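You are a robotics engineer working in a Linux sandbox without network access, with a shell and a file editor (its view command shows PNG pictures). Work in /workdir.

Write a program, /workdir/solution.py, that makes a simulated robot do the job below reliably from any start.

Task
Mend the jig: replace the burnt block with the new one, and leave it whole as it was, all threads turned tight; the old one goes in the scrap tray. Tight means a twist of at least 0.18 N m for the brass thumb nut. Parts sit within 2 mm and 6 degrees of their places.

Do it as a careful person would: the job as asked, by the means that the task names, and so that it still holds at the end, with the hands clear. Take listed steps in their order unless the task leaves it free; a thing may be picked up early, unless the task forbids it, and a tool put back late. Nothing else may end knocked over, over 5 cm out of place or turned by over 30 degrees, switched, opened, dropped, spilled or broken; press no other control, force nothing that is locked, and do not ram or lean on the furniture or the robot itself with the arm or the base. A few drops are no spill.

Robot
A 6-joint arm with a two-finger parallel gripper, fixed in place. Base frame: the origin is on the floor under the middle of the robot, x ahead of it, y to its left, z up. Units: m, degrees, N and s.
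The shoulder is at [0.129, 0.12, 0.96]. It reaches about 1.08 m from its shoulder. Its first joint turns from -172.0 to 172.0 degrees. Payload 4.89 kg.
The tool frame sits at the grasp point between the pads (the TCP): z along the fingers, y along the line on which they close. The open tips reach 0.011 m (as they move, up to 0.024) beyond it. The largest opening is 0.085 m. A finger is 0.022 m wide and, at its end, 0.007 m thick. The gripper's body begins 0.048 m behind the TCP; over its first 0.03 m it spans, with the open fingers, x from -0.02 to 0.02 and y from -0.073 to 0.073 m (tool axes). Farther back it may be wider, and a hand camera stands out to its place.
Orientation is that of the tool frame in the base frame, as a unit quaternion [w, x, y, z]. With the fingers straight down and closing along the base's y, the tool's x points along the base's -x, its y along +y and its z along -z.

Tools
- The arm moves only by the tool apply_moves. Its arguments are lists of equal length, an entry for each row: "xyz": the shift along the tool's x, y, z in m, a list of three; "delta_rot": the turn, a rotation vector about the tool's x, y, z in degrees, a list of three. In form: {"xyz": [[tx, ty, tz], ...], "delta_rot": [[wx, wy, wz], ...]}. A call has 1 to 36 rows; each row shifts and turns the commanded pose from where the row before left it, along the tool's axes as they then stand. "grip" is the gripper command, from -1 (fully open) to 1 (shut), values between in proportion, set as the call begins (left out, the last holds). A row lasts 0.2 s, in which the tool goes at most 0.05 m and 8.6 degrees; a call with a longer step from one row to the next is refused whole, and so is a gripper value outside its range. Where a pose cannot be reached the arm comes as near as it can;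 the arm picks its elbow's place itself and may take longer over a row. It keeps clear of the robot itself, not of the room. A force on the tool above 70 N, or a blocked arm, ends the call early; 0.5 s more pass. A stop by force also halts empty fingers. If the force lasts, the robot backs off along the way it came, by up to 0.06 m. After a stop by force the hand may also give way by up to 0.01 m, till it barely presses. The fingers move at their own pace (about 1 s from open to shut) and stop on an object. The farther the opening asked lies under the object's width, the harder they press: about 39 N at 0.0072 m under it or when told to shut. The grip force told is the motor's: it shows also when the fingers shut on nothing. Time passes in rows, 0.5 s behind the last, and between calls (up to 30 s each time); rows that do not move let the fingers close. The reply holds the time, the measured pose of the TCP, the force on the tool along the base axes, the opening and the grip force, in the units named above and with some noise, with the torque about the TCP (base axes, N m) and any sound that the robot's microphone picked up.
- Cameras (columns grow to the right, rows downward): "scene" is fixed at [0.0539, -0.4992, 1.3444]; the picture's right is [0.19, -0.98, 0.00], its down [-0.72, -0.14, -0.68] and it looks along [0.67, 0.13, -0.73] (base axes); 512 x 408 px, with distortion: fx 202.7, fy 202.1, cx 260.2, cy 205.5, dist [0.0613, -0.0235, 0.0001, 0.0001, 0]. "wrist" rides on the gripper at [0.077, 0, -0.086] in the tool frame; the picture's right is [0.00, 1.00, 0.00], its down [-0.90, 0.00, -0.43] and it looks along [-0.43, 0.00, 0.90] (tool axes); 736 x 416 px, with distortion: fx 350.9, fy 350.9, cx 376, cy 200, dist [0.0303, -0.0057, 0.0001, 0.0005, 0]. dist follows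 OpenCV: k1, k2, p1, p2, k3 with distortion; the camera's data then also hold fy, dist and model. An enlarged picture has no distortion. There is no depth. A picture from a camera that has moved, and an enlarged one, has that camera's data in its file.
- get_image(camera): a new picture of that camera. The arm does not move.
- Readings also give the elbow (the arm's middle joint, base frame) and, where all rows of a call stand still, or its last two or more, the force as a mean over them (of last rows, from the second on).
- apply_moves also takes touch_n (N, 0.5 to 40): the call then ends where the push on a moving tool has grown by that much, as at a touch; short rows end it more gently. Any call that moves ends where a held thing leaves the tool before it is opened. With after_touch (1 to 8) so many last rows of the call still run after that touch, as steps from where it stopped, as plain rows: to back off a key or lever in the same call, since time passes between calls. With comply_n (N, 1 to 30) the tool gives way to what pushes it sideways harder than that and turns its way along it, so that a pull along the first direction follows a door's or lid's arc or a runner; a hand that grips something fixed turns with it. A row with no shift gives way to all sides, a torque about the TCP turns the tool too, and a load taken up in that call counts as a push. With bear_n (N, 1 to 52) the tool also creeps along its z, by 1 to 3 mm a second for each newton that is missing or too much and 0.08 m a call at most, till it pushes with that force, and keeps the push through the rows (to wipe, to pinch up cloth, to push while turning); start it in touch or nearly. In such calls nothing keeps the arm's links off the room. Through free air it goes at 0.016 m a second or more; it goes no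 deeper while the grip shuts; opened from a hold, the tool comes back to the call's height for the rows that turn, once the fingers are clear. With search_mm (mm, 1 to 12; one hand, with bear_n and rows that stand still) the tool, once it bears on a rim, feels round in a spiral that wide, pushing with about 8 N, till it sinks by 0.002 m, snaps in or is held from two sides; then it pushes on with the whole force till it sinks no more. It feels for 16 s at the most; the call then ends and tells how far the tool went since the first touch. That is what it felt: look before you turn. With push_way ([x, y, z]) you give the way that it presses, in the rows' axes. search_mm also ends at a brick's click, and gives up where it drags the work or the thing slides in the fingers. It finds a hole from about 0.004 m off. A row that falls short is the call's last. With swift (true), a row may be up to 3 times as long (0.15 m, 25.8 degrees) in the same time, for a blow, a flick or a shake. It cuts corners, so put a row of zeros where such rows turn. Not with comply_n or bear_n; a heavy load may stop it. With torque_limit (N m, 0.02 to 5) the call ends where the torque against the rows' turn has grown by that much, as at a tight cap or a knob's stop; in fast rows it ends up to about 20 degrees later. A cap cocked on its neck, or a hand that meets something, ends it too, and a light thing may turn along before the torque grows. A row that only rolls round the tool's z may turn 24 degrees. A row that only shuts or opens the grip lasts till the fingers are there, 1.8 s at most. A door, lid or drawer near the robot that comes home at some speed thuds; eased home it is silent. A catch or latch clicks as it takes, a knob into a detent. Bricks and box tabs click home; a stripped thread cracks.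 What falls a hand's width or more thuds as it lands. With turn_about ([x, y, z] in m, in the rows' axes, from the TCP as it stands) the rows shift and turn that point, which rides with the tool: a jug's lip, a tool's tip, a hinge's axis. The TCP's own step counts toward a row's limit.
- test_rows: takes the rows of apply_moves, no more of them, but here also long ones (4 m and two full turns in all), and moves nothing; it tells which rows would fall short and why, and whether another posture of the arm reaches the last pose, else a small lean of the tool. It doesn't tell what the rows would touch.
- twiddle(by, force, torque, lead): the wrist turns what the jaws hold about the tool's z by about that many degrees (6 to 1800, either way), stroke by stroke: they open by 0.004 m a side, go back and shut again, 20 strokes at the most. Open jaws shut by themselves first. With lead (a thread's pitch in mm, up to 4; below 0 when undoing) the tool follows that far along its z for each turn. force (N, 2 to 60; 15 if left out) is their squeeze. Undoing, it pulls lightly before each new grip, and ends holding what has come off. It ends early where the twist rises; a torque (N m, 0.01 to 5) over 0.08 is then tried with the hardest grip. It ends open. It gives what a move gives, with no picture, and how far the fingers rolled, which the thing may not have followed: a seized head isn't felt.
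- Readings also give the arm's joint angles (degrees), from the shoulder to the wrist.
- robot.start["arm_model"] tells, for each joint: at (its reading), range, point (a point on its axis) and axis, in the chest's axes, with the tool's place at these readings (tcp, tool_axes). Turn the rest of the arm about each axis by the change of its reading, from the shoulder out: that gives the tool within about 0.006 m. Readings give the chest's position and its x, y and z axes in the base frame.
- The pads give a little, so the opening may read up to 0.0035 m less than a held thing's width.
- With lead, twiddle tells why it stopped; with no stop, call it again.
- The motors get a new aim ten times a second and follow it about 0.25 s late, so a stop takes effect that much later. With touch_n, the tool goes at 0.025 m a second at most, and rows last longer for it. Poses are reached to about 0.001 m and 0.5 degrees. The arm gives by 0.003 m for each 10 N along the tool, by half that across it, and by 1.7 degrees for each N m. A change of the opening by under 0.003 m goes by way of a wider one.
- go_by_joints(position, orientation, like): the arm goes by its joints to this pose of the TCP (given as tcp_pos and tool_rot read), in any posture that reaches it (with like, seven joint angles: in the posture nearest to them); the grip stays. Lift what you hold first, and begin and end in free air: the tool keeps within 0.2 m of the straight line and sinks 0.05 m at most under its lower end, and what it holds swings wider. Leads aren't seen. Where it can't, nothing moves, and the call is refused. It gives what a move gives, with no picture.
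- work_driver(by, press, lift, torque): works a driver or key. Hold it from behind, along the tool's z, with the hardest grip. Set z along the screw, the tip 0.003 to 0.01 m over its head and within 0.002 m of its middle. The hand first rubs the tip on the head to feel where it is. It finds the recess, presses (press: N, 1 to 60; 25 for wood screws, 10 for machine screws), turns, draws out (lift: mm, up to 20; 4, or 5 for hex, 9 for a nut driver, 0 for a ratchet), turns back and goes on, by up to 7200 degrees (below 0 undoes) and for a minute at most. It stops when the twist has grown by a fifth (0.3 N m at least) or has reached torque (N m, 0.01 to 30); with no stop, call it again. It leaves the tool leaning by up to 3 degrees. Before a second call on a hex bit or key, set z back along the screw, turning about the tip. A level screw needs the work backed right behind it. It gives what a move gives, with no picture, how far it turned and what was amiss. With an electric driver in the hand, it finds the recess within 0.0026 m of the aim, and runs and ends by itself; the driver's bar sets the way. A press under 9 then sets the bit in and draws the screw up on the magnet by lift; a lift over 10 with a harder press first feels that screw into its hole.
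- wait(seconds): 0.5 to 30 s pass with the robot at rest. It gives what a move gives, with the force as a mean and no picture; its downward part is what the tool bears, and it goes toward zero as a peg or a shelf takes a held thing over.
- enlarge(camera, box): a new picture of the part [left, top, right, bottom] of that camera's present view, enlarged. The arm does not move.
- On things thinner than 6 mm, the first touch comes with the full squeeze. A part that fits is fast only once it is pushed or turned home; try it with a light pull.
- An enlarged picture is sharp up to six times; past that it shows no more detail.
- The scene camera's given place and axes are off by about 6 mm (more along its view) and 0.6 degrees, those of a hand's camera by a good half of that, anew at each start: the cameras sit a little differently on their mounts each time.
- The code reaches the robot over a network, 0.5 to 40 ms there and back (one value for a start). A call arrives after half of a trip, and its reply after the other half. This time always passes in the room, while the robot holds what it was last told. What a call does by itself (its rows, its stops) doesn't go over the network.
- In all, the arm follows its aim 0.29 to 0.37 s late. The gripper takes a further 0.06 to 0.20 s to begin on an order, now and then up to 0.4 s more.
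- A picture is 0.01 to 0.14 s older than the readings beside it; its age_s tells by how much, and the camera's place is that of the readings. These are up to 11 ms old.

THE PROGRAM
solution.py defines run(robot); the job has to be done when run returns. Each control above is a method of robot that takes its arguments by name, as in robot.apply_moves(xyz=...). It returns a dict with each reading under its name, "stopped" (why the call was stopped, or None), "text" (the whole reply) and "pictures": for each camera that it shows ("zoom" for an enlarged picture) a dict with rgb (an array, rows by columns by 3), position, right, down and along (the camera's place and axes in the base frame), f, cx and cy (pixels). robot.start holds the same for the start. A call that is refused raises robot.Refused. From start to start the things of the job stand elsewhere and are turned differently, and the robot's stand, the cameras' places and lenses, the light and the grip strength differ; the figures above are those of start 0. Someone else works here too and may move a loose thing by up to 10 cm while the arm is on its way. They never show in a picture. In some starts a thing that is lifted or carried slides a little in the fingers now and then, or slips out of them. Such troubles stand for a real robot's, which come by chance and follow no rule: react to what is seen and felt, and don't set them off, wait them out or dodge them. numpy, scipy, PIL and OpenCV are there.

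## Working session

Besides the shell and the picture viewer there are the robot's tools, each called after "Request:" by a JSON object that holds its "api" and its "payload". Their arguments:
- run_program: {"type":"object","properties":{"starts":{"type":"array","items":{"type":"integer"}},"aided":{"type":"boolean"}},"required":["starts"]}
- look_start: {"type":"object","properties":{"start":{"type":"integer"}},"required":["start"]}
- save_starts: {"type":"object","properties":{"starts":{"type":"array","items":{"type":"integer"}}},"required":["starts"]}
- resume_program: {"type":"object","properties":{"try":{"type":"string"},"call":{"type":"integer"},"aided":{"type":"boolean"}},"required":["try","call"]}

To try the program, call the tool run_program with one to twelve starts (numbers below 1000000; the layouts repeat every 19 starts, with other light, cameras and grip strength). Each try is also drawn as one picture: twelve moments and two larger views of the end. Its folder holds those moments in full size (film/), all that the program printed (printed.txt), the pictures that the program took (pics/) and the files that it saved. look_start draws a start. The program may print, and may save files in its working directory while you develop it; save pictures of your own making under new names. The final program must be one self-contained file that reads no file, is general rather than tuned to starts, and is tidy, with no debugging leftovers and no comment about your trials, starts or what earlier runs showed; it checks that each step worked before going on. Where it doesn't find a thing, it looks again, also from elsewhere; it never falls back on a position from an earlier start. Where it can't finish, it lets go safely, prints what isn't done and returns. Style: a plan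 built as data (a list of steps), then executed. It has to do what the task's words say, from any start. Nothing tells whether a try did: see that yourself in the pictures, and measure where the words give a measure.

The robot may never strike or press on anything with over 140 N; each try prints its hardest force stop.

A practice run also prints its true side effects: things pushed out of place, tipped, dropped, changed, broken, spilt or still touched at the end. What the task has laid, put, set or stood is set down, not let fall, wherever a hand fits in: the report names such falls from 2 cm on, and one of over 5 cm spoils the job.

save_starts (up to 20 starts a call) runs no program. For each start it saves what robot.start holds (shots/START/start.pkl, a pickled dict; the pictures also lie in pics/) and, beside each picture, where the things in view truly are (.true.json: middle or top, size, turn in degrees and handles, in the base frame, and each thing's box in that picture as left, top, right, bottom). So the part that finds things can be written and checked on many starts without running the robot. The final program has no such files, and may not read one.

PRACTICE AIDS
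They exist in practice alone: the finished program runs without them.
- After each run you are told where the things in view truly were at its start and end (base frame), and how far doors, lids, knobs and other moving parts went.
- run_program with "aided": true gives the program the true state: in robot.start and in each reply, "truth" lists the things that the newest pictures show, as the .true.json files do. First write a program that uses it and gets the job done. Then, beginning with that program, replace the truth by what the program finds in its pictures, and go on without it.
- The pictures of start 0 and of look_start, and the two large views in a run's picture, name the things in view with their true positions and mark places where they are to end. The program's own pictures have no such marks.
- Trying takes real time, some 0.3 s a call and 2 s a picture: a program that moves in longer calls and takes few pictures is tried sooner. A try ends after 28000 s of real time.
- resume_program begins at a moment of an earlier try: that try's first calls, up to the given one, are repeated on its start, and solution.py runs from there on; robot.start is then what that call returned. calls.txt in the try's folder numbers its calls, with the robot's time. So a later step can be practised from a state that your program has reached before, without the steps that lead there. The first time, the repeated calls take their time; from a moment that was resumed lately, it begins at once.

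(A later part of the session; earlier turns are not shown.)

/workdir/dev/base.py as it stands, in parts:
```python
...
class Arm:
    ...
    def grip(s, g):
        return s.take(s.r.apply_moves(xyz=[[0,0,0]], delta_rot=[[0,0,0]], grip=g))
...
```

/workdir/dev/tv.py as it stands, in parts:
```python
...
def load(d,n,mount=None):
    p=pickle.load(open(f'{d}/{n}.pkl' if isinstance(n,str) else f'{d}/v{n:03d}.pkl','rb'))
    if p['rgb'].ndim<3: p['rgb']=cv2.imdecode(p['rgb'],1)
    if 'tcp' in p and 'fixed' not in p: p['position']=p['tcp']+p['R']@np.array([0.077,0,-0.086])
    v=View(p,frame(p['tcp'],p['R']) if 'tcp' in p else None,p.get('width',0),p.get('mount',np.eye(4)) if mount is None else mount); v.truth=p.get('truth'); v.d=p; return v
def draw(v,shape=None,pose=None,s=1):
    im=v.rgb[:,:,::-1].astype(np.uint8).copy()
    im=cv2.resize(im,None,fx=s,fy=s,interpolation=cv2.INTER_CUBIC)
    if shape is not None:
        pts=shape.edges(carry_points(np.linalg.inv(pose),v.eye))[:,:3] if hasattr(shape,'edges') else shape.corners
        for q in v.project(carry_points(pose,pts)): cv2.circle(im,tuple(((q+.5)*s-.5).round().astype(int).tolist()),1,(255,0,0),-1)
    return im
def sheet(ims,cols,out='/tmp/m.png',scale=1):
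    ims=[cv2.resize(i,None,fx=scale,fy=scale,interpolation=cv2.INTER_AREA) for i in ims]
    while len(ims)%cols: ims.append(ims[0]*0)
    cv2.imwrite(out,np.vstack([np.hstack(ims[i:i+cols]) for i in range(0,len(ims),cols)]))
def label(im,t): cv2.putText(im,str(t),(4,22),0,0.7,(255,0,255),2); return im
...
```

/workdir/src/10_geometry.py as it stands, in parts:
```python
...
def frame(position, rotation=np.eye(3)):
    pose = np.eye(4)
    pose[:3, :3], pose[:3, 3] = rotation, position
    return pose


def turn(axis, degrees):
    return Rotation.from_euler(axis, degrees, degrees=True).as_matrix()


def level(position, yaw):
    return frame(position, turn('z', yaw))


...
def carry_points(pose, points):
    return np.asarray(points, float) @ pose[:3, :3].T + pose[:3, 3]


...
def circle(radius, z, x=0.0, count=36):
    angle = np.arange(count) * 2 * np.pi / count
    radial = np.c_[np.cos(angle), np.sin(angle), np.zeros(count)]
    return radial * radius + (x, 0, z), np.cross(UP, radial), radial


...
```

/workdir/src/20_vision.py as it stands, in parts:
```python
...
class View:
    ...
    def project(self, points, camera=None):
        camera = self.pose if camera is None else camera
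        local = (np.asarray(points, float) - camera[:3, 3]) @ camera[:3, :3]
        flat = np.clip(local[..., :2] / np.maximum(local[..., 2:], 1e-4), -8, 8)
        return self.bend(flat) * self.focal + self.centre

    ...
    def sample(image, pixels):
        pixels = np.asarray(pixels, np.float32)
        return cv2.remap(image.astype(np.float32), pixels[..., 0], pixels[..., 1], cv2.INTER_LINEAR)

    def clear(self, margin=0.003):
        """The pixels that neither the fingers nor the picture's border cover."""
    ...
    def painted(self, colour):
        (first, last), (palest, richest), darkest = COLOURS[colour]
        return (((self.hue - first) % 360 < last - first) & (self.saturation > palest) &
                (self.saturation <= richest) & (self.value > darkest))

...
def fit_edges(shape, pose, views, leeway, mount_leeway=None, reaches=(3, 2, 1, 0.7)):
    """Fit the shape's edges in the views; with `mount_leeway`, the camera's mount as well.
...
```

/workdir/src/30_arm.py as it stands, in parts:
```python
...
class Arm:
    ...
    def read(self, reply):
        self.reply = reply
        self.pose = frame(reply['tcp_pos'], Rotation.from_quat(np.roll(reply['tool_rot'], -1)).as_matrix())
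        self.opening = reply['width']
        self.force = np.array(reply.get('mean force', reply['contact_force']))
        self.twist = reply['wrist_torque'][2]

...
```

Request:
{"api": "run_program", "payload": {"starts": [0,4,7,10,13,17], "aided": true}}

```text
start 0: the program ran to its end; ended at 285 s after 144 calls; force stops 0; side effects: none; picture: runs/011_start0/film.png
truly, at the start (base frame, m): orange clamp plate middle [0.65, -0.61, 0.797], turned 180.0 degrees; new block middle [0.507, -0.483, 0.765], turned -163.0 degrees; brass thumb nut middle [0.698, -0.61, 0.81], turned -180.0 degrees; brass thumb nut middle [0.602, -0.61, 0.81], turned -180.0 degrees; scrap tray top [0.463, -0.743, 0.754], turned -177.0 degrees
truly, at the end (base frame, m): orange clamp plate middle [0.36, -0.531, 0.755], turned -180.0 degrees; new block middle [0.507, -0.483, 0.765], turned -163.0 degrees; brass thumb nut middle [0.488, -0.608, 0.757], turned 105.0 degrees; brass thumb nut middle [0.644, -0.5, 0.757], turned -13.0 degrees; burnt block middle [0.464, -0.743, 0.769], turned -176.0 degrees; scrap tray top [0.463, -0.743, 0.754], turned -177.0 degrees; scrap tray middle [0.463, -0.743, 0.765], turned -177.0 degrees

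start 4: the program ran to its end; ended at 256 s after 121 calls; force stops 0; side effects: none; picture: runs/011_start4/film.png
truly, at the start (base frame, m): orange clamp plate middle [0.65, -0.56, 0.797], turned 180.0 degrees; new block middle [0.454, -0.553, 0.765], turned -138.0 degrees; brass thumb nut middle [0.698, -0.56, 0.81], turned -180.0 degrees; brass thumb nut middle [0.602, -0.56, 0.81], turned -180.0 degrees; burnt block middle [0.65, -0.56, 0.789], turned 180.0 degrees; scrap tray top [0.388, -0.656, 0.754], turned 175.0 degrees
truly, at the end (base frame, m): orange clamp plate middle [0.65, -0.56, 0.797], turned 180.0 degrees; brass thumb nut middle [0.556, -0.458, 0.757], turned 103.0 degrees; brass thumb nut middle [0.649, -0.458, 0.757], turned -14.0 degrees; burnt block middle [0.65, -0.56, 0.789], turned 180.0 degrees; scrap tray top [0.388, -0.656, 0.754], turned 175.0 degrees; scrap tray middle [0.388, -0.656, 0.765], turned 175.0 degrees; test jig leaflet middle [0.988, -0.7, 0.883], turned 179.0 degrees
TROUBLE lay_aside ['plate'] stopped in row 8: the held thing left the tool; the commanded pose is now the measured one

start 7: the program ran to its end; ended at 286 s after 144 calls; force stops 0; side effects: none; picture: runs/011_start7/film.png
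truly, at the start (base frame, m): orange clamp plate middle [0.6, -0.56, 0.797], turned 180.0 degrees; new block middle [0.522, -0.636, 0.765], turned -124.0 degrees; brass thumb nut middle [0.648, -0.56, 0.81], turned -180.0 degrees; brass thumb nut middle [0.552, -0.56, 0.81], turned -180.0 degrees; burnt block middle [0.6, -0.56, 0.789], turned 180.0 degrees; scrap tray top [0.354, -0.526, 0.754], turned 127.0 degrees; scrap tray middle [0.354, -0.526, 0.765], turned 127.0 degrees
truly, at the end (base frame, m): orange clamp plate middle [0.386, -0.706, 0.755], turned -180.0 degrees; new block middle [0.522, -0.636, 0.765], turned -124.0 degrees; brass thumb nut middle [0.502, -0.457, 0.757], turned 104.0 degrees; brass thumb nut middle [0.598, -0.455, 0.757], turned -14.0 degrees; burnt block middle [0.355, -0.527, 0.769], turned 126.0 degrees; scrap tray top [0.354, -0.526, 0.754], turned 127.0 degrees; scrap tray middle [0.354, -0.526, 0.765], turned 127.0 degrees

start 10: the program ran to its end; ended at 37 s after 32 calls; force stops 0; side effects: none; picture: runs/011_start10/film.png
truly, at the start (base frame, m): orange clamp plate middle [0.82, 0.17, 0.797], turned -135.0 degrees; new block middle [0.755, 0.027, 0.765], turned -131.0 degrees; brass thumb nut middle [0.854, 0.204, 0.81], turned -135.0 degrees; brass thumb nut middle [0.786, 0.136, 0.81], turned -135.0 degrees; burnt block middle [0.82, 0.17, 0.789], turned -135.0 degrees; scrap tray top [0.611, -0.092, 0.754], turned -142.0 degrees
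truly, at the end (base frame, m): orange clamp plate middle [0.82, 0.17, 0.797], turned -135.0 degrees; new block middle [0.755, 0.027, 0.765], turned -131.0 degrees; brass thumb nut middle [0.854, 0.204, 0.81], turned -123.0 degrees; brass thumb nut middle [0.786, 0.136, 0.81], turned -137.0 degrees; burnt block middle [0.82, 0.17, 0.789], turned -135.0 degrees; scrap tray top [0.611, -0.092, 0.754], turned -142.0 degrees; scrap tray middle [0.611, -0.092, 0.765], turned -142.0 degrees; test jig leaflet middle [1.172, 0.372, 0.883], turned -133.0 degrees
TROUBLE measure_jig [] the plate is not seen clearly enough

start 13: the program ran to its end; ended at 139 s after 73 calls; force stops 0; side effects: none; picture: runs/011_start13/film.png
truly, at the start (base frame, m): orange clamp plate middle [0.785, 0.134, 0.797], turned -135.0 degrees; new block middle [0.723, 0.224, 0.765], turned -50.0 degrees; brass thumb nut middle [0.819, 0.168, 0.81], turned -135.0 degrees; brass thumb nut middle [0.751, 0.1, 0.81], turned -135.0 degrees; burnt block middle [0.785, 0.134, 0.789], turned -135.0 degrees; scrap tray top [0.687, -0.118, 0.754], turned -142.0 degrees
truly, at the end (base frame, m): orange clamp plate middle [0.785, 0.134, 0.797], turned -135.0 degrees; new block middle [0.723, 0.224, 0.765], turned -50.0 degrees; brass thumb nut middle [0.819, 0.168, 0.81], turned -135.0 degrees; brass thumb nut middle [0.668, 0.173, 0.757], turned 143.0 degrees; burnt block middle [0.785, 0.134, 0.789], turned -135.0 degrees; scrap tray top [0.687, -0.118, 0.754], turned -142.0 degrees; scrap tray middle [0.687, -0.118, 0.765], turned -142.0 degrees
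TROUBLE lay_aside ['near nut'] the near nut is not where it was put

start 17: the program ran to its end; ended at 294 s after 145 calls; force stops 0; side effects: none; picture: runs/011_start17/film.png
truly, at the start (base frame, m): orange clamp plate middle [0.6, -0.51, 0.797], turned 180.0 degrees; new block middle [0.545, -0.417, 0.765], turned 64.0 degrees; brass thumb nut middle [0.648, -0.51, 0.81], turned -180.0 degrees; brass thumb nut middle [0.552, -0.51, 0.81], turned -180.0 degrees; burnt block middle [0.6, -0.51, 0.789], turned 180.0 degrees; scrap tray top [0.26, -0.587, 0.754], turned -167.0 degrees; scrap tray middle [0.26, -0.587, 0.765], turned -167.0 degrees
truly, at the end (base frame, m): orange clamp plate middle [0.402, -0.411, 0.755], turned -180.0 degrees; burnt block middle [0.262, -0.587, 0.769], turned 13.0 degrees; scrap tray top [0.26, -0.587, 0.754], turned -167.0 degrees; scrap tray middle [0.26, -0.587, 0.765], turned -167.0 degrees
```

```bash
cd /workdir; cut -c1-210 runs/011_start10/log.txt | grep -v "rest r0" | head -30; echo; cut -c1-200 runs/011_start0/log.txt | sed -n '29,52p'
```

```text
STEP find_jig []
1 t2 go.move.follow r7 p[ 695.1  118.  1056.4] h-223.5 l[-0.   0.3] F[-1.   0.1 -0.3] T[0.   0.02 0.  ] w85.1 g0 
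   view 1 find_jig.look
4 t5 go.move.follow r4 p[600.4  50.4 970. ] h-224.8 l[ 0.1 -0. ] F[-0.2 -0.2  0.1] T[ 0.06 -0.02  0.02] w85.1 g0 
   view 2 find_jig.look
7 t8 go.move.follow r5 p[772.    3.7 976.6] h-225.6 l[0.  0.1] F[ 1.3 -1.  -0.3] T[ 0.02  0.   -0.04] w85.1 g0 
   view 3 find_jig.look
STEP measure_jig []
10 t12 measure_jig.move.follow r12 p[866.8 123.1 856.3] h-135.6 l[-0.2  0.3] F[-0.1 -0.1  0. ] T[0.03 0.02 0.02] w85.1 g0 
   view 4 measure_jig.look
13 t15 measure_jig.move.follow r4 p[782.8 208.4 856. ] h-135.6 l[0.1 0.1] F[-0.2  0.5  0.1] T[-0.03  0.    0.01] w85.1 g0 
   view 5 measure_jig.look
16 t19 measure_jig.move.follow r12 p[830.8 173.5 832. ] h-225.4 l[  0.2 -28.1] F[-2.   0.9 10.6] T[-0.16  0.26  0.14] w85.8 g1 
   view 6 measure_jig.look
19 t22 measure_jig.move.follow r7 p[834.  171.  828.3] h-225.9 l[-0.5 19.6] F[ 3.5 -2.5 12.9] T[ 0.03 -0.09  0.13] w86.5 g3 
   view 7 measure_jig.look
22 t24 measure_jig.move.follow r3 p[845.4 158.4 830.9] h-226.1 l[-0.1  0.4] F[-0.5  0.3 -0.3] T[0.   0.01 0.02] w85.3 g0 
   view 8 measure_jig.look
25 t31 measure_jig.move.follow r23 p[831.9 172.9 828.1] h-45.6 l[ 0.1 -0. ] F[-0.3  0.6  6.4] T[ 0.02  0.03 -0.19] w85.6 g1 
   view 9 measure_jig.look
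   edges ClampedPlate at [828.12 167.25 782.06] yaw -135.0 moved [ 6.32  1.87  5.85 -0.    0.    0.63] share 0.30
   view 10 look
30 t36 move.follow r2 p[830.9 173.6 885.9] h-45.6 l[0.  0.1] F[ 0.3 -0.8  0.3] T[-0.01 -0.04 -0.01] w85.1 g0 
   view 11 look

   view 9 measure_jig.look
   edges ClampedPlate at [ 649.96 -609.88  796.93] yaw -180.0 moved [ 3.49 -2.65  8.82  0.   -0.    1.08] share 0.92
STEP find ['new block']
   edges Block at [ 507.91 -483.59  758.6 ] yaw 17.3 moved [-0.39  0.02  0.   -0.    0.    0.39] share 0.74
STEP find ['tray']
STEP undo ['near nut']
28 t36 go.move.follow r1 p[ 653.6 -613.2  866.4] h-91.1 l[-0.  -0.2] F[-0.3 -0.2  0.1] T[ 0.03 -0.01  0.03] w85.2 g0 
29 t43 go.move.follow r33 p[ 602.2 -610.5  867.9] h11.6 l[-0.1 -0.1] F[ 0.7 -0.3  0.8] T[-0.02  0.01  0.03] w39.8 g0 
30 t44 go.move.follow r1 p[ 602.2 -610.2  858.1] h11.7 l[ 0.  -0.2] F[0.2 0.  0. ] T[-0.03 -0.02  0.02] w39.8 g0 
31 t46 undo.feel.follow r8 p[ 601.9 -610.4  827.5] h11.7 l[ 0.  -0.2] F[ 0.8 -0.1  0. ] T[ 0.03  0.02 -0.03] w39.8 g0 
32 t50 undo.roll.follow r14 p[ 602.1 -610.   828.6] h-108.1 l[-0.  -0.2] F[0.2 0.8 0.5] T[-0.03  0.01 -0.02] w27.4 g32 
33 t51 undo.feel.follow r4 p[ 602.1 -610.   828.6] h-108.2 l[-0.  -0.2] F[0.2 0.  0.1] T[-0.01  0.    0.02] w27.4 g32 stopped in row 3: TOUCH
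34 t55 undo.roll.follow r14 p[ 602.1 -610.4  828.7] h11.5 l[-0.1 -0.1] F[ 0.5 -0.1  0.1] T[-0.01 -0.02  0.  ] w36.6 g0 
35 t59 undo.roll.follow r14 p[ 602.  -610.   829.5] h-108.3 l[ 0.1 -0.1] F[-0.2 -0.6  0.2] T[ 0.02  0.02 -0.01] w27.4 g33 
36 t60 undo.feel.follow r4 p[ 602.  -610.   829.5] h-108.3 l[ 0.1 -0.1] F[-0.9  0.4 -0.3] T[ 0.   -0.03  0.  ] w27.4 g33 stopped in row 3: TOUCH
37 t64 undo.roll.follow r14 p[ 601.8 -610.1  828.7] h11.5 l[-0.   0.1] F[ 0.6 -0.4  0.5] T[-0.02  0.   -0.01] w36.5 g0 
38 t68 undo.roll.follow r14 p[ 602.1 -609.7  829.8] h-108.4 l[-0.1  0.1] F[0.7 0.2 0.7] T[ 0.03 -0.04 -0.03] w27.1 g38 
39 t69 undo.feel.follow r4 p[ 602.1 -609.7  829.8] h-108.6 l[-0.1  0.1] F[-0.5 -0.1  0.1] T[-0.01  0.    0.01] w27.1 g38 stopped in row 3: TOUCH
40 t72 undo.roll.follow r14 p[ 602.2 -609.8  830.2] h11.4 l[-0.2 -0. ] F[0.4 0.2 0.8] T[-0.02 -0.01  0.  ] w36.2 g0 
41 t76 undo.roll.follow r14 p[ 601.8 -610.1  830.9] h-108.2 l[0. 0.] F[ 0.3 -0.2 -1.1] T[-0.01  0.   -0.05] w27.3 g31 
42 t77 undo.feel.follow r4 p[ 601.8 -610.1  831. ] h-108.3 l[ 0. -0.] F[-0.9  0.4 -0.7] T[ 0.02  0.01 -0.01] w27.3 g32 stopped in row 3: TOUCH
43 t81 undo.roll.follow r14 p[ 602.  -610.3  830.5] h11.7 l[ 0.3 -0.2] F[ 0.2  0.4 -0.5] T[-0.01  0.03 -0.05] w35.9 g0 
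44 t85 undo.roll.follow r14 p[ 602.  -609.9  832.2] h-108.6 l[-0.  -0.2] F[-0.4  0.8 -0.2] T[-0.03 -0.03 -0.05] w27.6 g31 
45 t86 undo.feel.follow r4 p[ 602.  -609.9  832.2] h-108.6 l[-0.  -0.2] F[-0.2  0.6 -0.2] T[-0.03 -0.03  0.02] w27.6 g31 stopped in row 3: TOUCH
```

```bash
cd /workdir; awk '/STEP lay_aside/{f=1} /STEP undo/{f=0} f' runs/011_start0/log.txt | cut -c1-190 | sed 's/follow //'; echo; tail -12 runs/011_start4/log.txt | cut -c1-220
```

```text
STEP lay_aside ['near nut']
61 t132 go.move.r1 p[ 601.7 -610.   866.8] h-108.6 l[ 0.2 -0.1] F[ 0.2 -1.  -1. ] T[-0.01  0.    0.02] w27.3 g31 
62 t135 go.move.r9 p[ 644.1 -500.7  866.9] h-179.9 l[0.1 0. ] F[0.1 0.9 0. ] T[ 0.02  0.05 -0.01] w27.3 g32 
63 t136 go.move.r2 p[ 644.5 -500.4  793.1] h-179.8 l[0.2 0. ] F[ 0.8  0.2 -0.4] T[ 0.02  0.05 -0.01] w27.3 g31 
64 t137 examine.look.rest r0 p[ 644.3 -500.   792.7] h-179.8 l[0.1 0. ] F[-0.1  0.2 -0.5] T[0.   0.03 0.04] w27.3 g31 
   view 10 carry.examine.look
   view 11 carry.examine.look_closer
   edges Nut at [ 644.1  -500.16  775.36] yaw -179.8 moved [ 0.19  0.13  0.29 -0.01  0.29 -0.  ] share 0.57
67 t140 set_down.feel.r12 p[ 644.6 -500.2  774.5] h-179.8 l[0.1 0. ] F[ 0.8  0.2 -0.1] T[0.01 0.01 0.01] w27.3 g32 stopped in row 12: TOUCH
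68 t141 let_go.set_opening.r1 p[ 644.6 -500.2  774.5] h-179.8 l[0.1 0. ] F[-0.1  0.  -0. ] T[0.05 0.   0.02] w42.0 g0 
69 t142 let_go.move.r3 p[ 643.4 -499.1  866.8] h-179.8 l[0.1 0. ] F[ 0.3  0.6 -0.5] T[0.02 0.   0.05] w42.0 g0 
70 t143 lay_aside.look.rest r0 p[ 643.7 -499.1  866.4] h-179.8 l[0.1 0. ] F[ 0.  -0.2 -0.3] T[-0.03  0.    0.01] w42.0 g0 
   view 12 lay_aside.look
   edges Nut at [ 644.67 -500.02  756.91] yaw 6.1 moved [-1.19  0.24 -0.02  0.   -0.    0.59] share 0.79
STEP lay_aside ['far nut']
101 t228 go.move.r1 p[ 698.  -610.2  867.7] h-103.8 l[0.1 0.1] F[ 0.3 -0.7 -1. ] T[ 0.02 -0.01  0.  ] w26.7 g38 
102 t231 go.move.r10 p[ 488.  -610.1  867.5] h-180.0 l[0.1 0.2] F[ 0.4  0.1 -0.2] T[0.   0.03 0.04] w26.7 g39 
103 t232 go.move.r2 p[ 487.7 -608.8  793.3] h-179.9 l[0.1 0.2] F[ 0.4 -0.6 -0.9] T[ 0.   -0.02  0.04] w26.7 g38 
104 t233 examine.look.rest r0 p[ 487.7 -608.7  793.3] h-179.9 l[0.1 0.2] F[ 0.1  0.  -0.5] T[ 0.   -0.01  0.02] w26.7 g38 
   view 13 carry.examine.look
   view 14 carry.examine.look_closer
   edges Nut at [ 486.93 -608.87  775.85] yaw -179.9 moved [ 0.74  0.12  0.22 -0.01  0.36  0.  ] share 0.60
107 t236 set_down.feel.r12 p[ 488.8 -608.2  774.9] h-179.9 l[0.1 0.2] F[ 0.1 -0.8  0.1] T[0.   0.   0.01] w26.7 g38 stopped in row 12: TOUCH
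108 t237 let_go.set_opening.r1 p[ 488.8 -608.2  775. ] h-179.9 l[0.1 0.2] F[ 0.3  0.  -0.1] T[ 0.    0.03 -0.01] w42.2 g0 
109 t238 let_go.move.r3 p[ 488.4 -607.2  867.3] h-179.9 l[0.1 0.2] F[0.1 0.9 0.8] T[ 0.01 -0.03 -0.01] w42.2 g0 
110 t240 lay_aside.look.rest r0 p[ 488.6 -607.5  867.5] h-179.9 l[0.1 0.2] F[-0.2  0.3 -0. ] T[-0.03  0.06 -0.02] w42.2 g0 
   view 15 lay_aside.look
   edges Nut at [ 489.15 -608.17  756.17] yaw 75.5 moved [-0.05  0.95 -0.01 -0.   -0.    0.18] share 0.78
STEP lay_aside ['plate']
112 t243 go.move.r5 p[ 649.5 -612.   867.2] h-179.9 l[-0.1 -0. ] F[ 0.1 -0.3  0.3] T[0.02 0.01 0.01] w67.7 g0 
113 t244 go.move.r1 p[ 649.4 -611.9  848.4] h-179.9 l[-0.1 -0. ] F[-0.4  0.3  0.3] T[0.02 0.02 0.  ] w67.7 g0 
114 t246 reach_for.feel.r9 p[ 649.2 -611.1  814.1] h-179.9 l[-0.1 -0. ] F[ 0.1 -0.1  0. ] T[-0.01 -0.01 -0.01] w67.7 g0 
115 t248 pick_up.set_opening.r1 p[ 649.4 -610.7  814.1] h-179.9 l[-0.3 -0. ] F[-0.7  2.2  0.4] T[ 0.11 -0.03  0.  ] w51.9 g38 
116 t250 lift.feel.r8 p[ 649.9 -610.8  841.9] h-179.9 l[-0.2 -0. ] F[-0.2  0.3 -0.7] T[ 0.    0.01 -0.02] w51.9 g38 
117 t252 go.move.r1 p[ 649.5 -610.6  867.7] h-179.9 l[-0.2 -0. ] F[ 0.2 -0.4 -1. ] T[-0.02  0.   -0.02] w51.9 g38 
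118 t254 go.move.r8 p[ 359.3 -531.6  866.5] h-179.9 l[-0.2 -0. ] F[-0.7 -0.3 -1.1] T[-0.05  0.    0.01] w51.9 g38 
119 t255 go.move.r2 p[ 360.5 -532.1  789.1] h-179.9 l[-0.2 -0. ] F[-1.  -0.5 -0.9] T[ 0.03 -0.06 -0.01] w51.9 g38 
120 t256 examine.look.rest r0 p[ 360.3 -532.2  789.2] h-179.9 l[-0.2 -0. ] F[-0.3  0.1 -1. ] T[ 0.01 -0.02  0.03] w51.9 g38 
   view 16 carry.examine.look
   edges Plate at [ 360.78 -532.33  772.45] yaw -179.9 moved [-0.49  0.19  0.3   0.02  0.17 -0.01] share 0.95
122 t260 set_down.feel.r12 p[ 359.2 -531.5  771.8] h-179.9 l[-0.2 -0. ] F[-0.3 -0.4 -0.3] T[0.   0.04 0.01] w51.9 g38 stopped in row 12: TOUCH
123 t261 let_go.set_opening.r1 p[ 359.2 -531.5  771.9] h-179.9 l[-0.2 -0. ] F[0.1 0.2 0.1] T[ 0.02 -0.01 -0.02] w65.9 g0 
124 t262 let_go.move.r3 p[ 359.5 -532.6  867.4] h-179.9 l[-0.2 -0. ] F[ 0.  -0.3 -0.5] T[ 0.06  0.02 -0.02] w65.9 g0 
125 t263 lay_aside.look.rest r0 p[ 359.5 -532.7  867.2] h-179.9 l[-0.2 -0. ] F[ 0.2 -0.2  0.2] T[0.   0.03 0.  ] w65.9 g0 
   view 17 lay_aside.look
   edges Plate at [ 360.18 -531.08  753.  ] yaw -179.9 moved [ 0.14  0.05  0.37 -0.    0.01  0.14] share 0.89
STEP scrap ['burnt block']
127 t266 go.move.r8 p[ 649.6 -610.9  867. ] h-179.9 l[-0.2 -0. ] F[-0.2 -0.2  1.5] T[-0.01  0.02 -0.05] w40.0 g0 
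128 t266 go.move.r1 p[ 649.4 -611.4  842.7] h-179.9 l[-0.2 -0. ] F[ 0.2 -0.3 -0.6] T[ 0.02 -0.01  0.01] w40.0 g0 
129 t269 reach_for.feel.r9 p[ 650.2 -610.7  807.1] h-179.9 l[-0.2 -0. ] F[0.5 0.2 0.2] T[0.02 0.   0.01] w40.0 g0 
130 t270 pick_up.set_opening.r1 p[ 650.3 -610.2  807.2] h-179.9 l[-0.3 -0. ] F[-0.1  1.5  0.2] T[0.02 0.01 0.01] w23.7 g39 
131 t272 lift.feel.r8 p[ 650.2 -610.5  835.4] h-179.9 l[-0.2 -0. ] F[ 0.8 -0.3 -0.1] T[-0.01 -0.03 -0.02] w23.7 g39 heard: pop
132 t273 go.move.r1 p[ 650.  -610.2  867.6] h-179.9 l[-0.2 -0. ] F[-0.4 -0.8 -0.8] T[0.   0.01 0.01] w23.7 g38 
133 t275 go.move.r6 p[ 463.1 -744.5  909.5] h-177.3 l[-0.2 -0.1] F[-0.2 -0.3 -0.7] T[ 0.    0.01 -0.01] w23.7 g38 
134 t276 scrap.look.rest r0 p[ 463.5 -744.3  909.9] h-177.1 l[-0.2 -0. ] F[ 0.1  0.  -0.3] T[-0.01 -0.01  0.01] w23.7 g39 
   view 18 scrap.look
136 t278 go.move.r3 p[ 464.1 -742.3  803.9] h-176.1 l[ 0.2 -0.1] F[-0.8 -0.3  0.4] T[ 0.04 -0.01 -0.01] w23.7 g39 
137 t278 examine.look.rest r0 p[ 464.  -742.2  803.8] h-176.2 l[ 0.1 -0.1] F[-0.   0.1  0. ] T[ 0.02 -0.01 -0.02] w23.7 g39 
   view 19 carry.examine.look
   view 20 carry.examine.look_closer
   edges BurntBlock at [ 464.32 -742.25  778.44] yaw -176.2 moved [-0.27  0.03 -1.4   0.    0.75  0.01] share 0.96
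140 t282 set_down.feel.r11 p[ 464.  -743.   787.4] h-176.2 l[-0.2  0.5] F[-0.4  0.4 -0.4] T[-0.01 -0.03 -0.01] w23.7 g39 stopped in row 10: TOUCH
141 t283 let_go.set_opening.r1 p[ 464.  -743.   787.4] h-176.2 l[-0.2  0.5] F[ 0.  -0.  -0.2] T[-0.01 -0.01 -0.02] w37.9 g0 
142 t284 let_go.move.r2 p[ 464.1 -743.3  866.4] h-176.2 l[-0.2  0.5] F[-0.8  0.   1. ] T[-0.02  0.02 -0.01] w37.9 g0 
143 t285 scrap.look.rest r0 p[ 464.1 -743.5  866.4] h-176.2 l[-0.2  0.5] F[-0.1  0.   0.2] T[-0.03  0.    0.  ] w37.9 g0 
   view 21 scrap.look

   edges Nut at [ 623.13 -568.54  757.48] yaw 82.2 moved [-4.47  0.2   0.02  0.    0.   -0.  ] share 0.10
STEP lay_aside ['plate']
112 t245 go.move.follow r4 p[ 650.8 -559.   867.9] h-180.1 l[-0.1  0.2] F[ 0.7 -0.6  0.1] T[-0.02  0.01 -0.01] w68.0 g0 
113 t246 go.move.follow r1 p[ 650.7 -559.1  850. ] h-180.1 l[0.  0.1] F[-0.3  0.3  0.4] T[ 0.   -0.02  0.02] w68.0 g0 
114 t248 reach_for.feel.follow r9 p[ 649.2 -560.1  813.6] h-180.1 l[0.  0.1] F[-1.  -0.3  0.3] T[-0.01  0.    0.05] w68.0 g0 
115 t250 pick_up.set_opening.follow r1 p[ 649.2 -560.   813.7] h-180.1 l[0.  0.1] F[0.  0.2 0.3] T[0.02 0.05 0.02] w52.0 g42 
116 t253 lift.feel.follow r8 p[ 648.9 -560.2  840.2] h-180.1 l[0.  0.1] F[0.5 0.7 0. ] T[-0.02  0.01  0.03] w0.0 g35 stopped in row 8: the held thing left the tool; the commanded pose is now the measured one
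117 t254 look.rest r0 p[ 648.8 -560.2  840.3] h-180.1 l[0.  0.1] F[ 0.3 -0.1 -0.1] T[ 0.02 -0.03  0.02] w0.0 g34 
   view 16 look
119 t255 move.follow r2 p[ 649.6 -560.8  899.1] h-180.1 l[0.2 0.2] F[1.1 0.  0.9] T[ 0.01  0.06 -0.02] w65.1 g0 
120 t256 look.rest r0 p[ 649.3 -560.1  899.4] h-180.1 l[0.1 0.1] F[ 0.1  0.2 -0. ] T[-0.01  0.01  0.03] w85.4 g0 
   view 17 look
```

```bash
cd /workdir; grep -A1 -B1 "edges" runs/011_start13/log.txt | grep "edges\|view" | cut -c1-150; cat > dev/t7.py <<'E'
exec(open('dev/tv.py').read())
ims=[]
for s,n in ((0,11),(7,14),(13,11),(17,11),(4,14)):
    v=load(f'runs/011_start{s}',n); pose,grip,_=v.d['parts'][v.d['held']]
    p,q,_=fit_edges(Nut,v.tool@frame(grip[:3,3],turn('x',180)),[v],(3,.4,3,.3,2,.3),reaches=(5,3,2,1,.6))
    ims.append(label(draw(v,Nut,p),f'{s} {q:.2f}')[:,150:590])
for s,n in ((13,12),(0,12),(4,15)):
    v=load(f'runs/011_start{s}',n); im=draw(v); m=v.painted('brass'); im2=im.copy(); im2[m]=(255,0,255)
    ims.append(cv2.resize(np.vstack([im[140:244,321:431],im2[140:244,321:431]]),(440,416)))
sheet(ims,4)
E
python3 dev/t7.py
```

```text
   view 9 measure_jig.look
   edges ClampedPlate at [784.8  134.   797.59] yaw -134.9 moved [ 0.48 -7.47  6.96 -0.    0.01  1.1 ] share 0.94
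   edges Block at [1295.21  217.57  759.54] yaw -147.8 moved [ 1.35  0.98 -0.01  0.    0.    1.87] share 0.66
   view 11 carry.examine.look_closer
   edges Nut at [668.91 174.04 775.68] yaw -134.8 moved [ 0.13 -0.02 -0.91 -0.    0.43  0.  ] share 0.61
```

View /tmp/m.png

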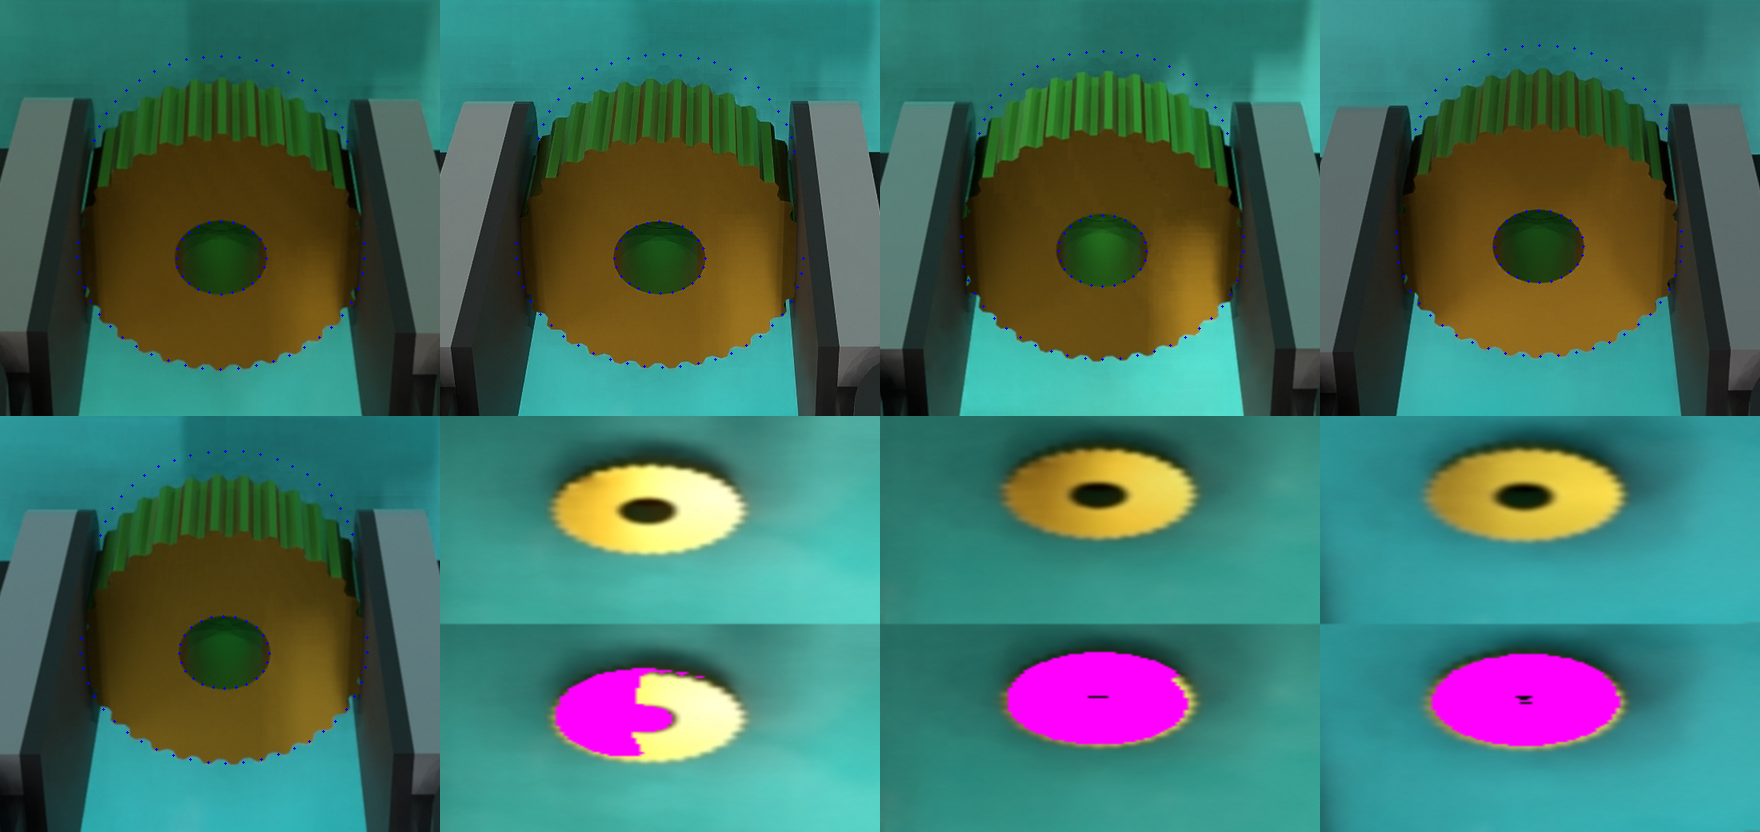

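```bash
cd /workdir; cat > dev/t8.py <<'E'
exec(open('dev/tv.py').read())
import json
def stats(v,pose,pts):
    px=v.project(carry_points(pose,pts))[None]
    if v.sample(v.clear(),px).min()<1: return None
    h,s,val=(v.sample(x,px)[0] for x in (v.hue,v.saturation,v.value))
    return np.r_[np.percentile(h,[5,95]),np.percentile(s,[5,95]),np.percentile(val,[5,95])]
res={}
for d in sorted(glob.glob('runs/011*')):
    for f in sorted(glob.glob(d+'/v*.pkl')):
        n=int(f[-7:-4]); v=load(d,n)
        if n<=3 and os.path.exists(d+'/v011.pkl') if (os:=__import__('os')) else 0: v=load(d,n,load(d,11).d['mount'])
        elif n<=9: continue
        if 'closer' in v.d['tag']: continue
        for t in v.truth:
            if 'centre' not in t: continue
            z0=t['foot_top_z'][0] if 'foot_top_z' in t else 0
            if 'block' in t['name']: pose=level((*t['centre'][:2],z0+0.018),t['yaw']); pts=np.array([(x,y,0) for x in np.linspace(-.016,.016,8) for y in (-.008,.008)])
            elif 'nut' in t['name']: pose=level((*t['centre'][:2],z0+0.015),0); pts=circle(0.009,0)[0]
            elif 'plate' in t['name']: pose=level((*t['centre'][:2],z0+0.010),t['yaw']); pts=np.array([(x,y,0) for x in np.linspace(-.06,.06,12) for y in (-.021,.021)])
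            else: continue
            if 'burnt' in t['name'] and n<17: continue
            s=stats(v,pose,pts)
            if s is not None: res.setdefault((t['name'][:12],d[14:]),[]).append(s)
for k in sorted(res):
    a=np.array(res[k]); print(k,len(a),'hue %.0f-%.0f sat %.2f-%.2f val %.2f-%.2f'%tuple(f(a[:,i]) for i,f in enumerate([np.min,np.max]*3)))
sheet([label(draw(load('runs/011_start13',1)),13),draw(load('runs/011_start13',2)),draw(load('runs/011_start0',21)),draw(load('runs/011_start17',21)),draw(load('runs/011_start0',18)),draw(load('runs/011_start7',20))],2)
E
python3 dev/t8.py
```

```text
('brass thumb ', '0') 8 hue 41-52 sat 0.63-0.82 val 0.58-0.93
('brass thumb ', '10') 5 hue 24-209 sat 0.11-0.78 val 0.27-0.81
('brass thumb ', '13') 7 hue 41-61 sat 0.08-0.79 val 0.70-1.00
('brass thumb ', '17') 9 hue 39-49 sat 0.58-0.81 val 0.48-1.00
('brass thumb ', '4') 8 hue 44-50 sat 0.67-0.77 val 0.48-0.96
('brass thumb ', '7') 11 hue 40-46 sat 0.74-0.81 val 0.47-0.98
('burnt block', '0') 1 hue 22-24 sat 0.30-0.54 val 0.23-0.39
('burnt block', '17') 1 hue 14-19 sat 0.23-0.47 val 0.20-0.36
('burnt block', '4') 1 hue 26-26 sat 0.69-0.73 val 0.74-0.78
('burnt block', '7') 1 hue 14-21 sat 0.18-0.46 val 0.18-0.33
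('new block', '0') 4 hue 46-48 sat 0.35-0.39 val 0.84-0.96
('new block', '10') 4 hue 56-184 sat 0.17-0.61 val 0.48-0.77
('new block', '13') 5 hue 42-61 sat 0.15-0.67 val 0.75-1.00
('new block', '17') 4 hue 39-43 sat 0.37-0.68 val 0.55-0.89
('new block', '4') 2 hue 54-57 sat 0.26-0.29 val 0.76-0.84
('new block', '7') 3 hue 41-47 sat 0.33-0.77 val 0.58-0.89
('orange clamp', '0') 2 hue 24-28 sat 0.65-0.78 val 0.75-0.94
('orange clamp', '10') 2 hue 16-68 sat 0.12-0.79 val 0.50-0.72
('orange clamp', '13') 1 hue 26-33 sat 0.68-0.76 val 0.91-1.00
('orange clamp', '17') 2 hue 21-28 sat 0.67-0.79 val 0.63-0.81
('orange clamp', '4') 2 hue 24-36 sat 0.61-0.75 val 0.71-0.89
('orange clamp', '7') 2 hue 22-26 sat 0.69-0.77 val 0.73-0.89
```

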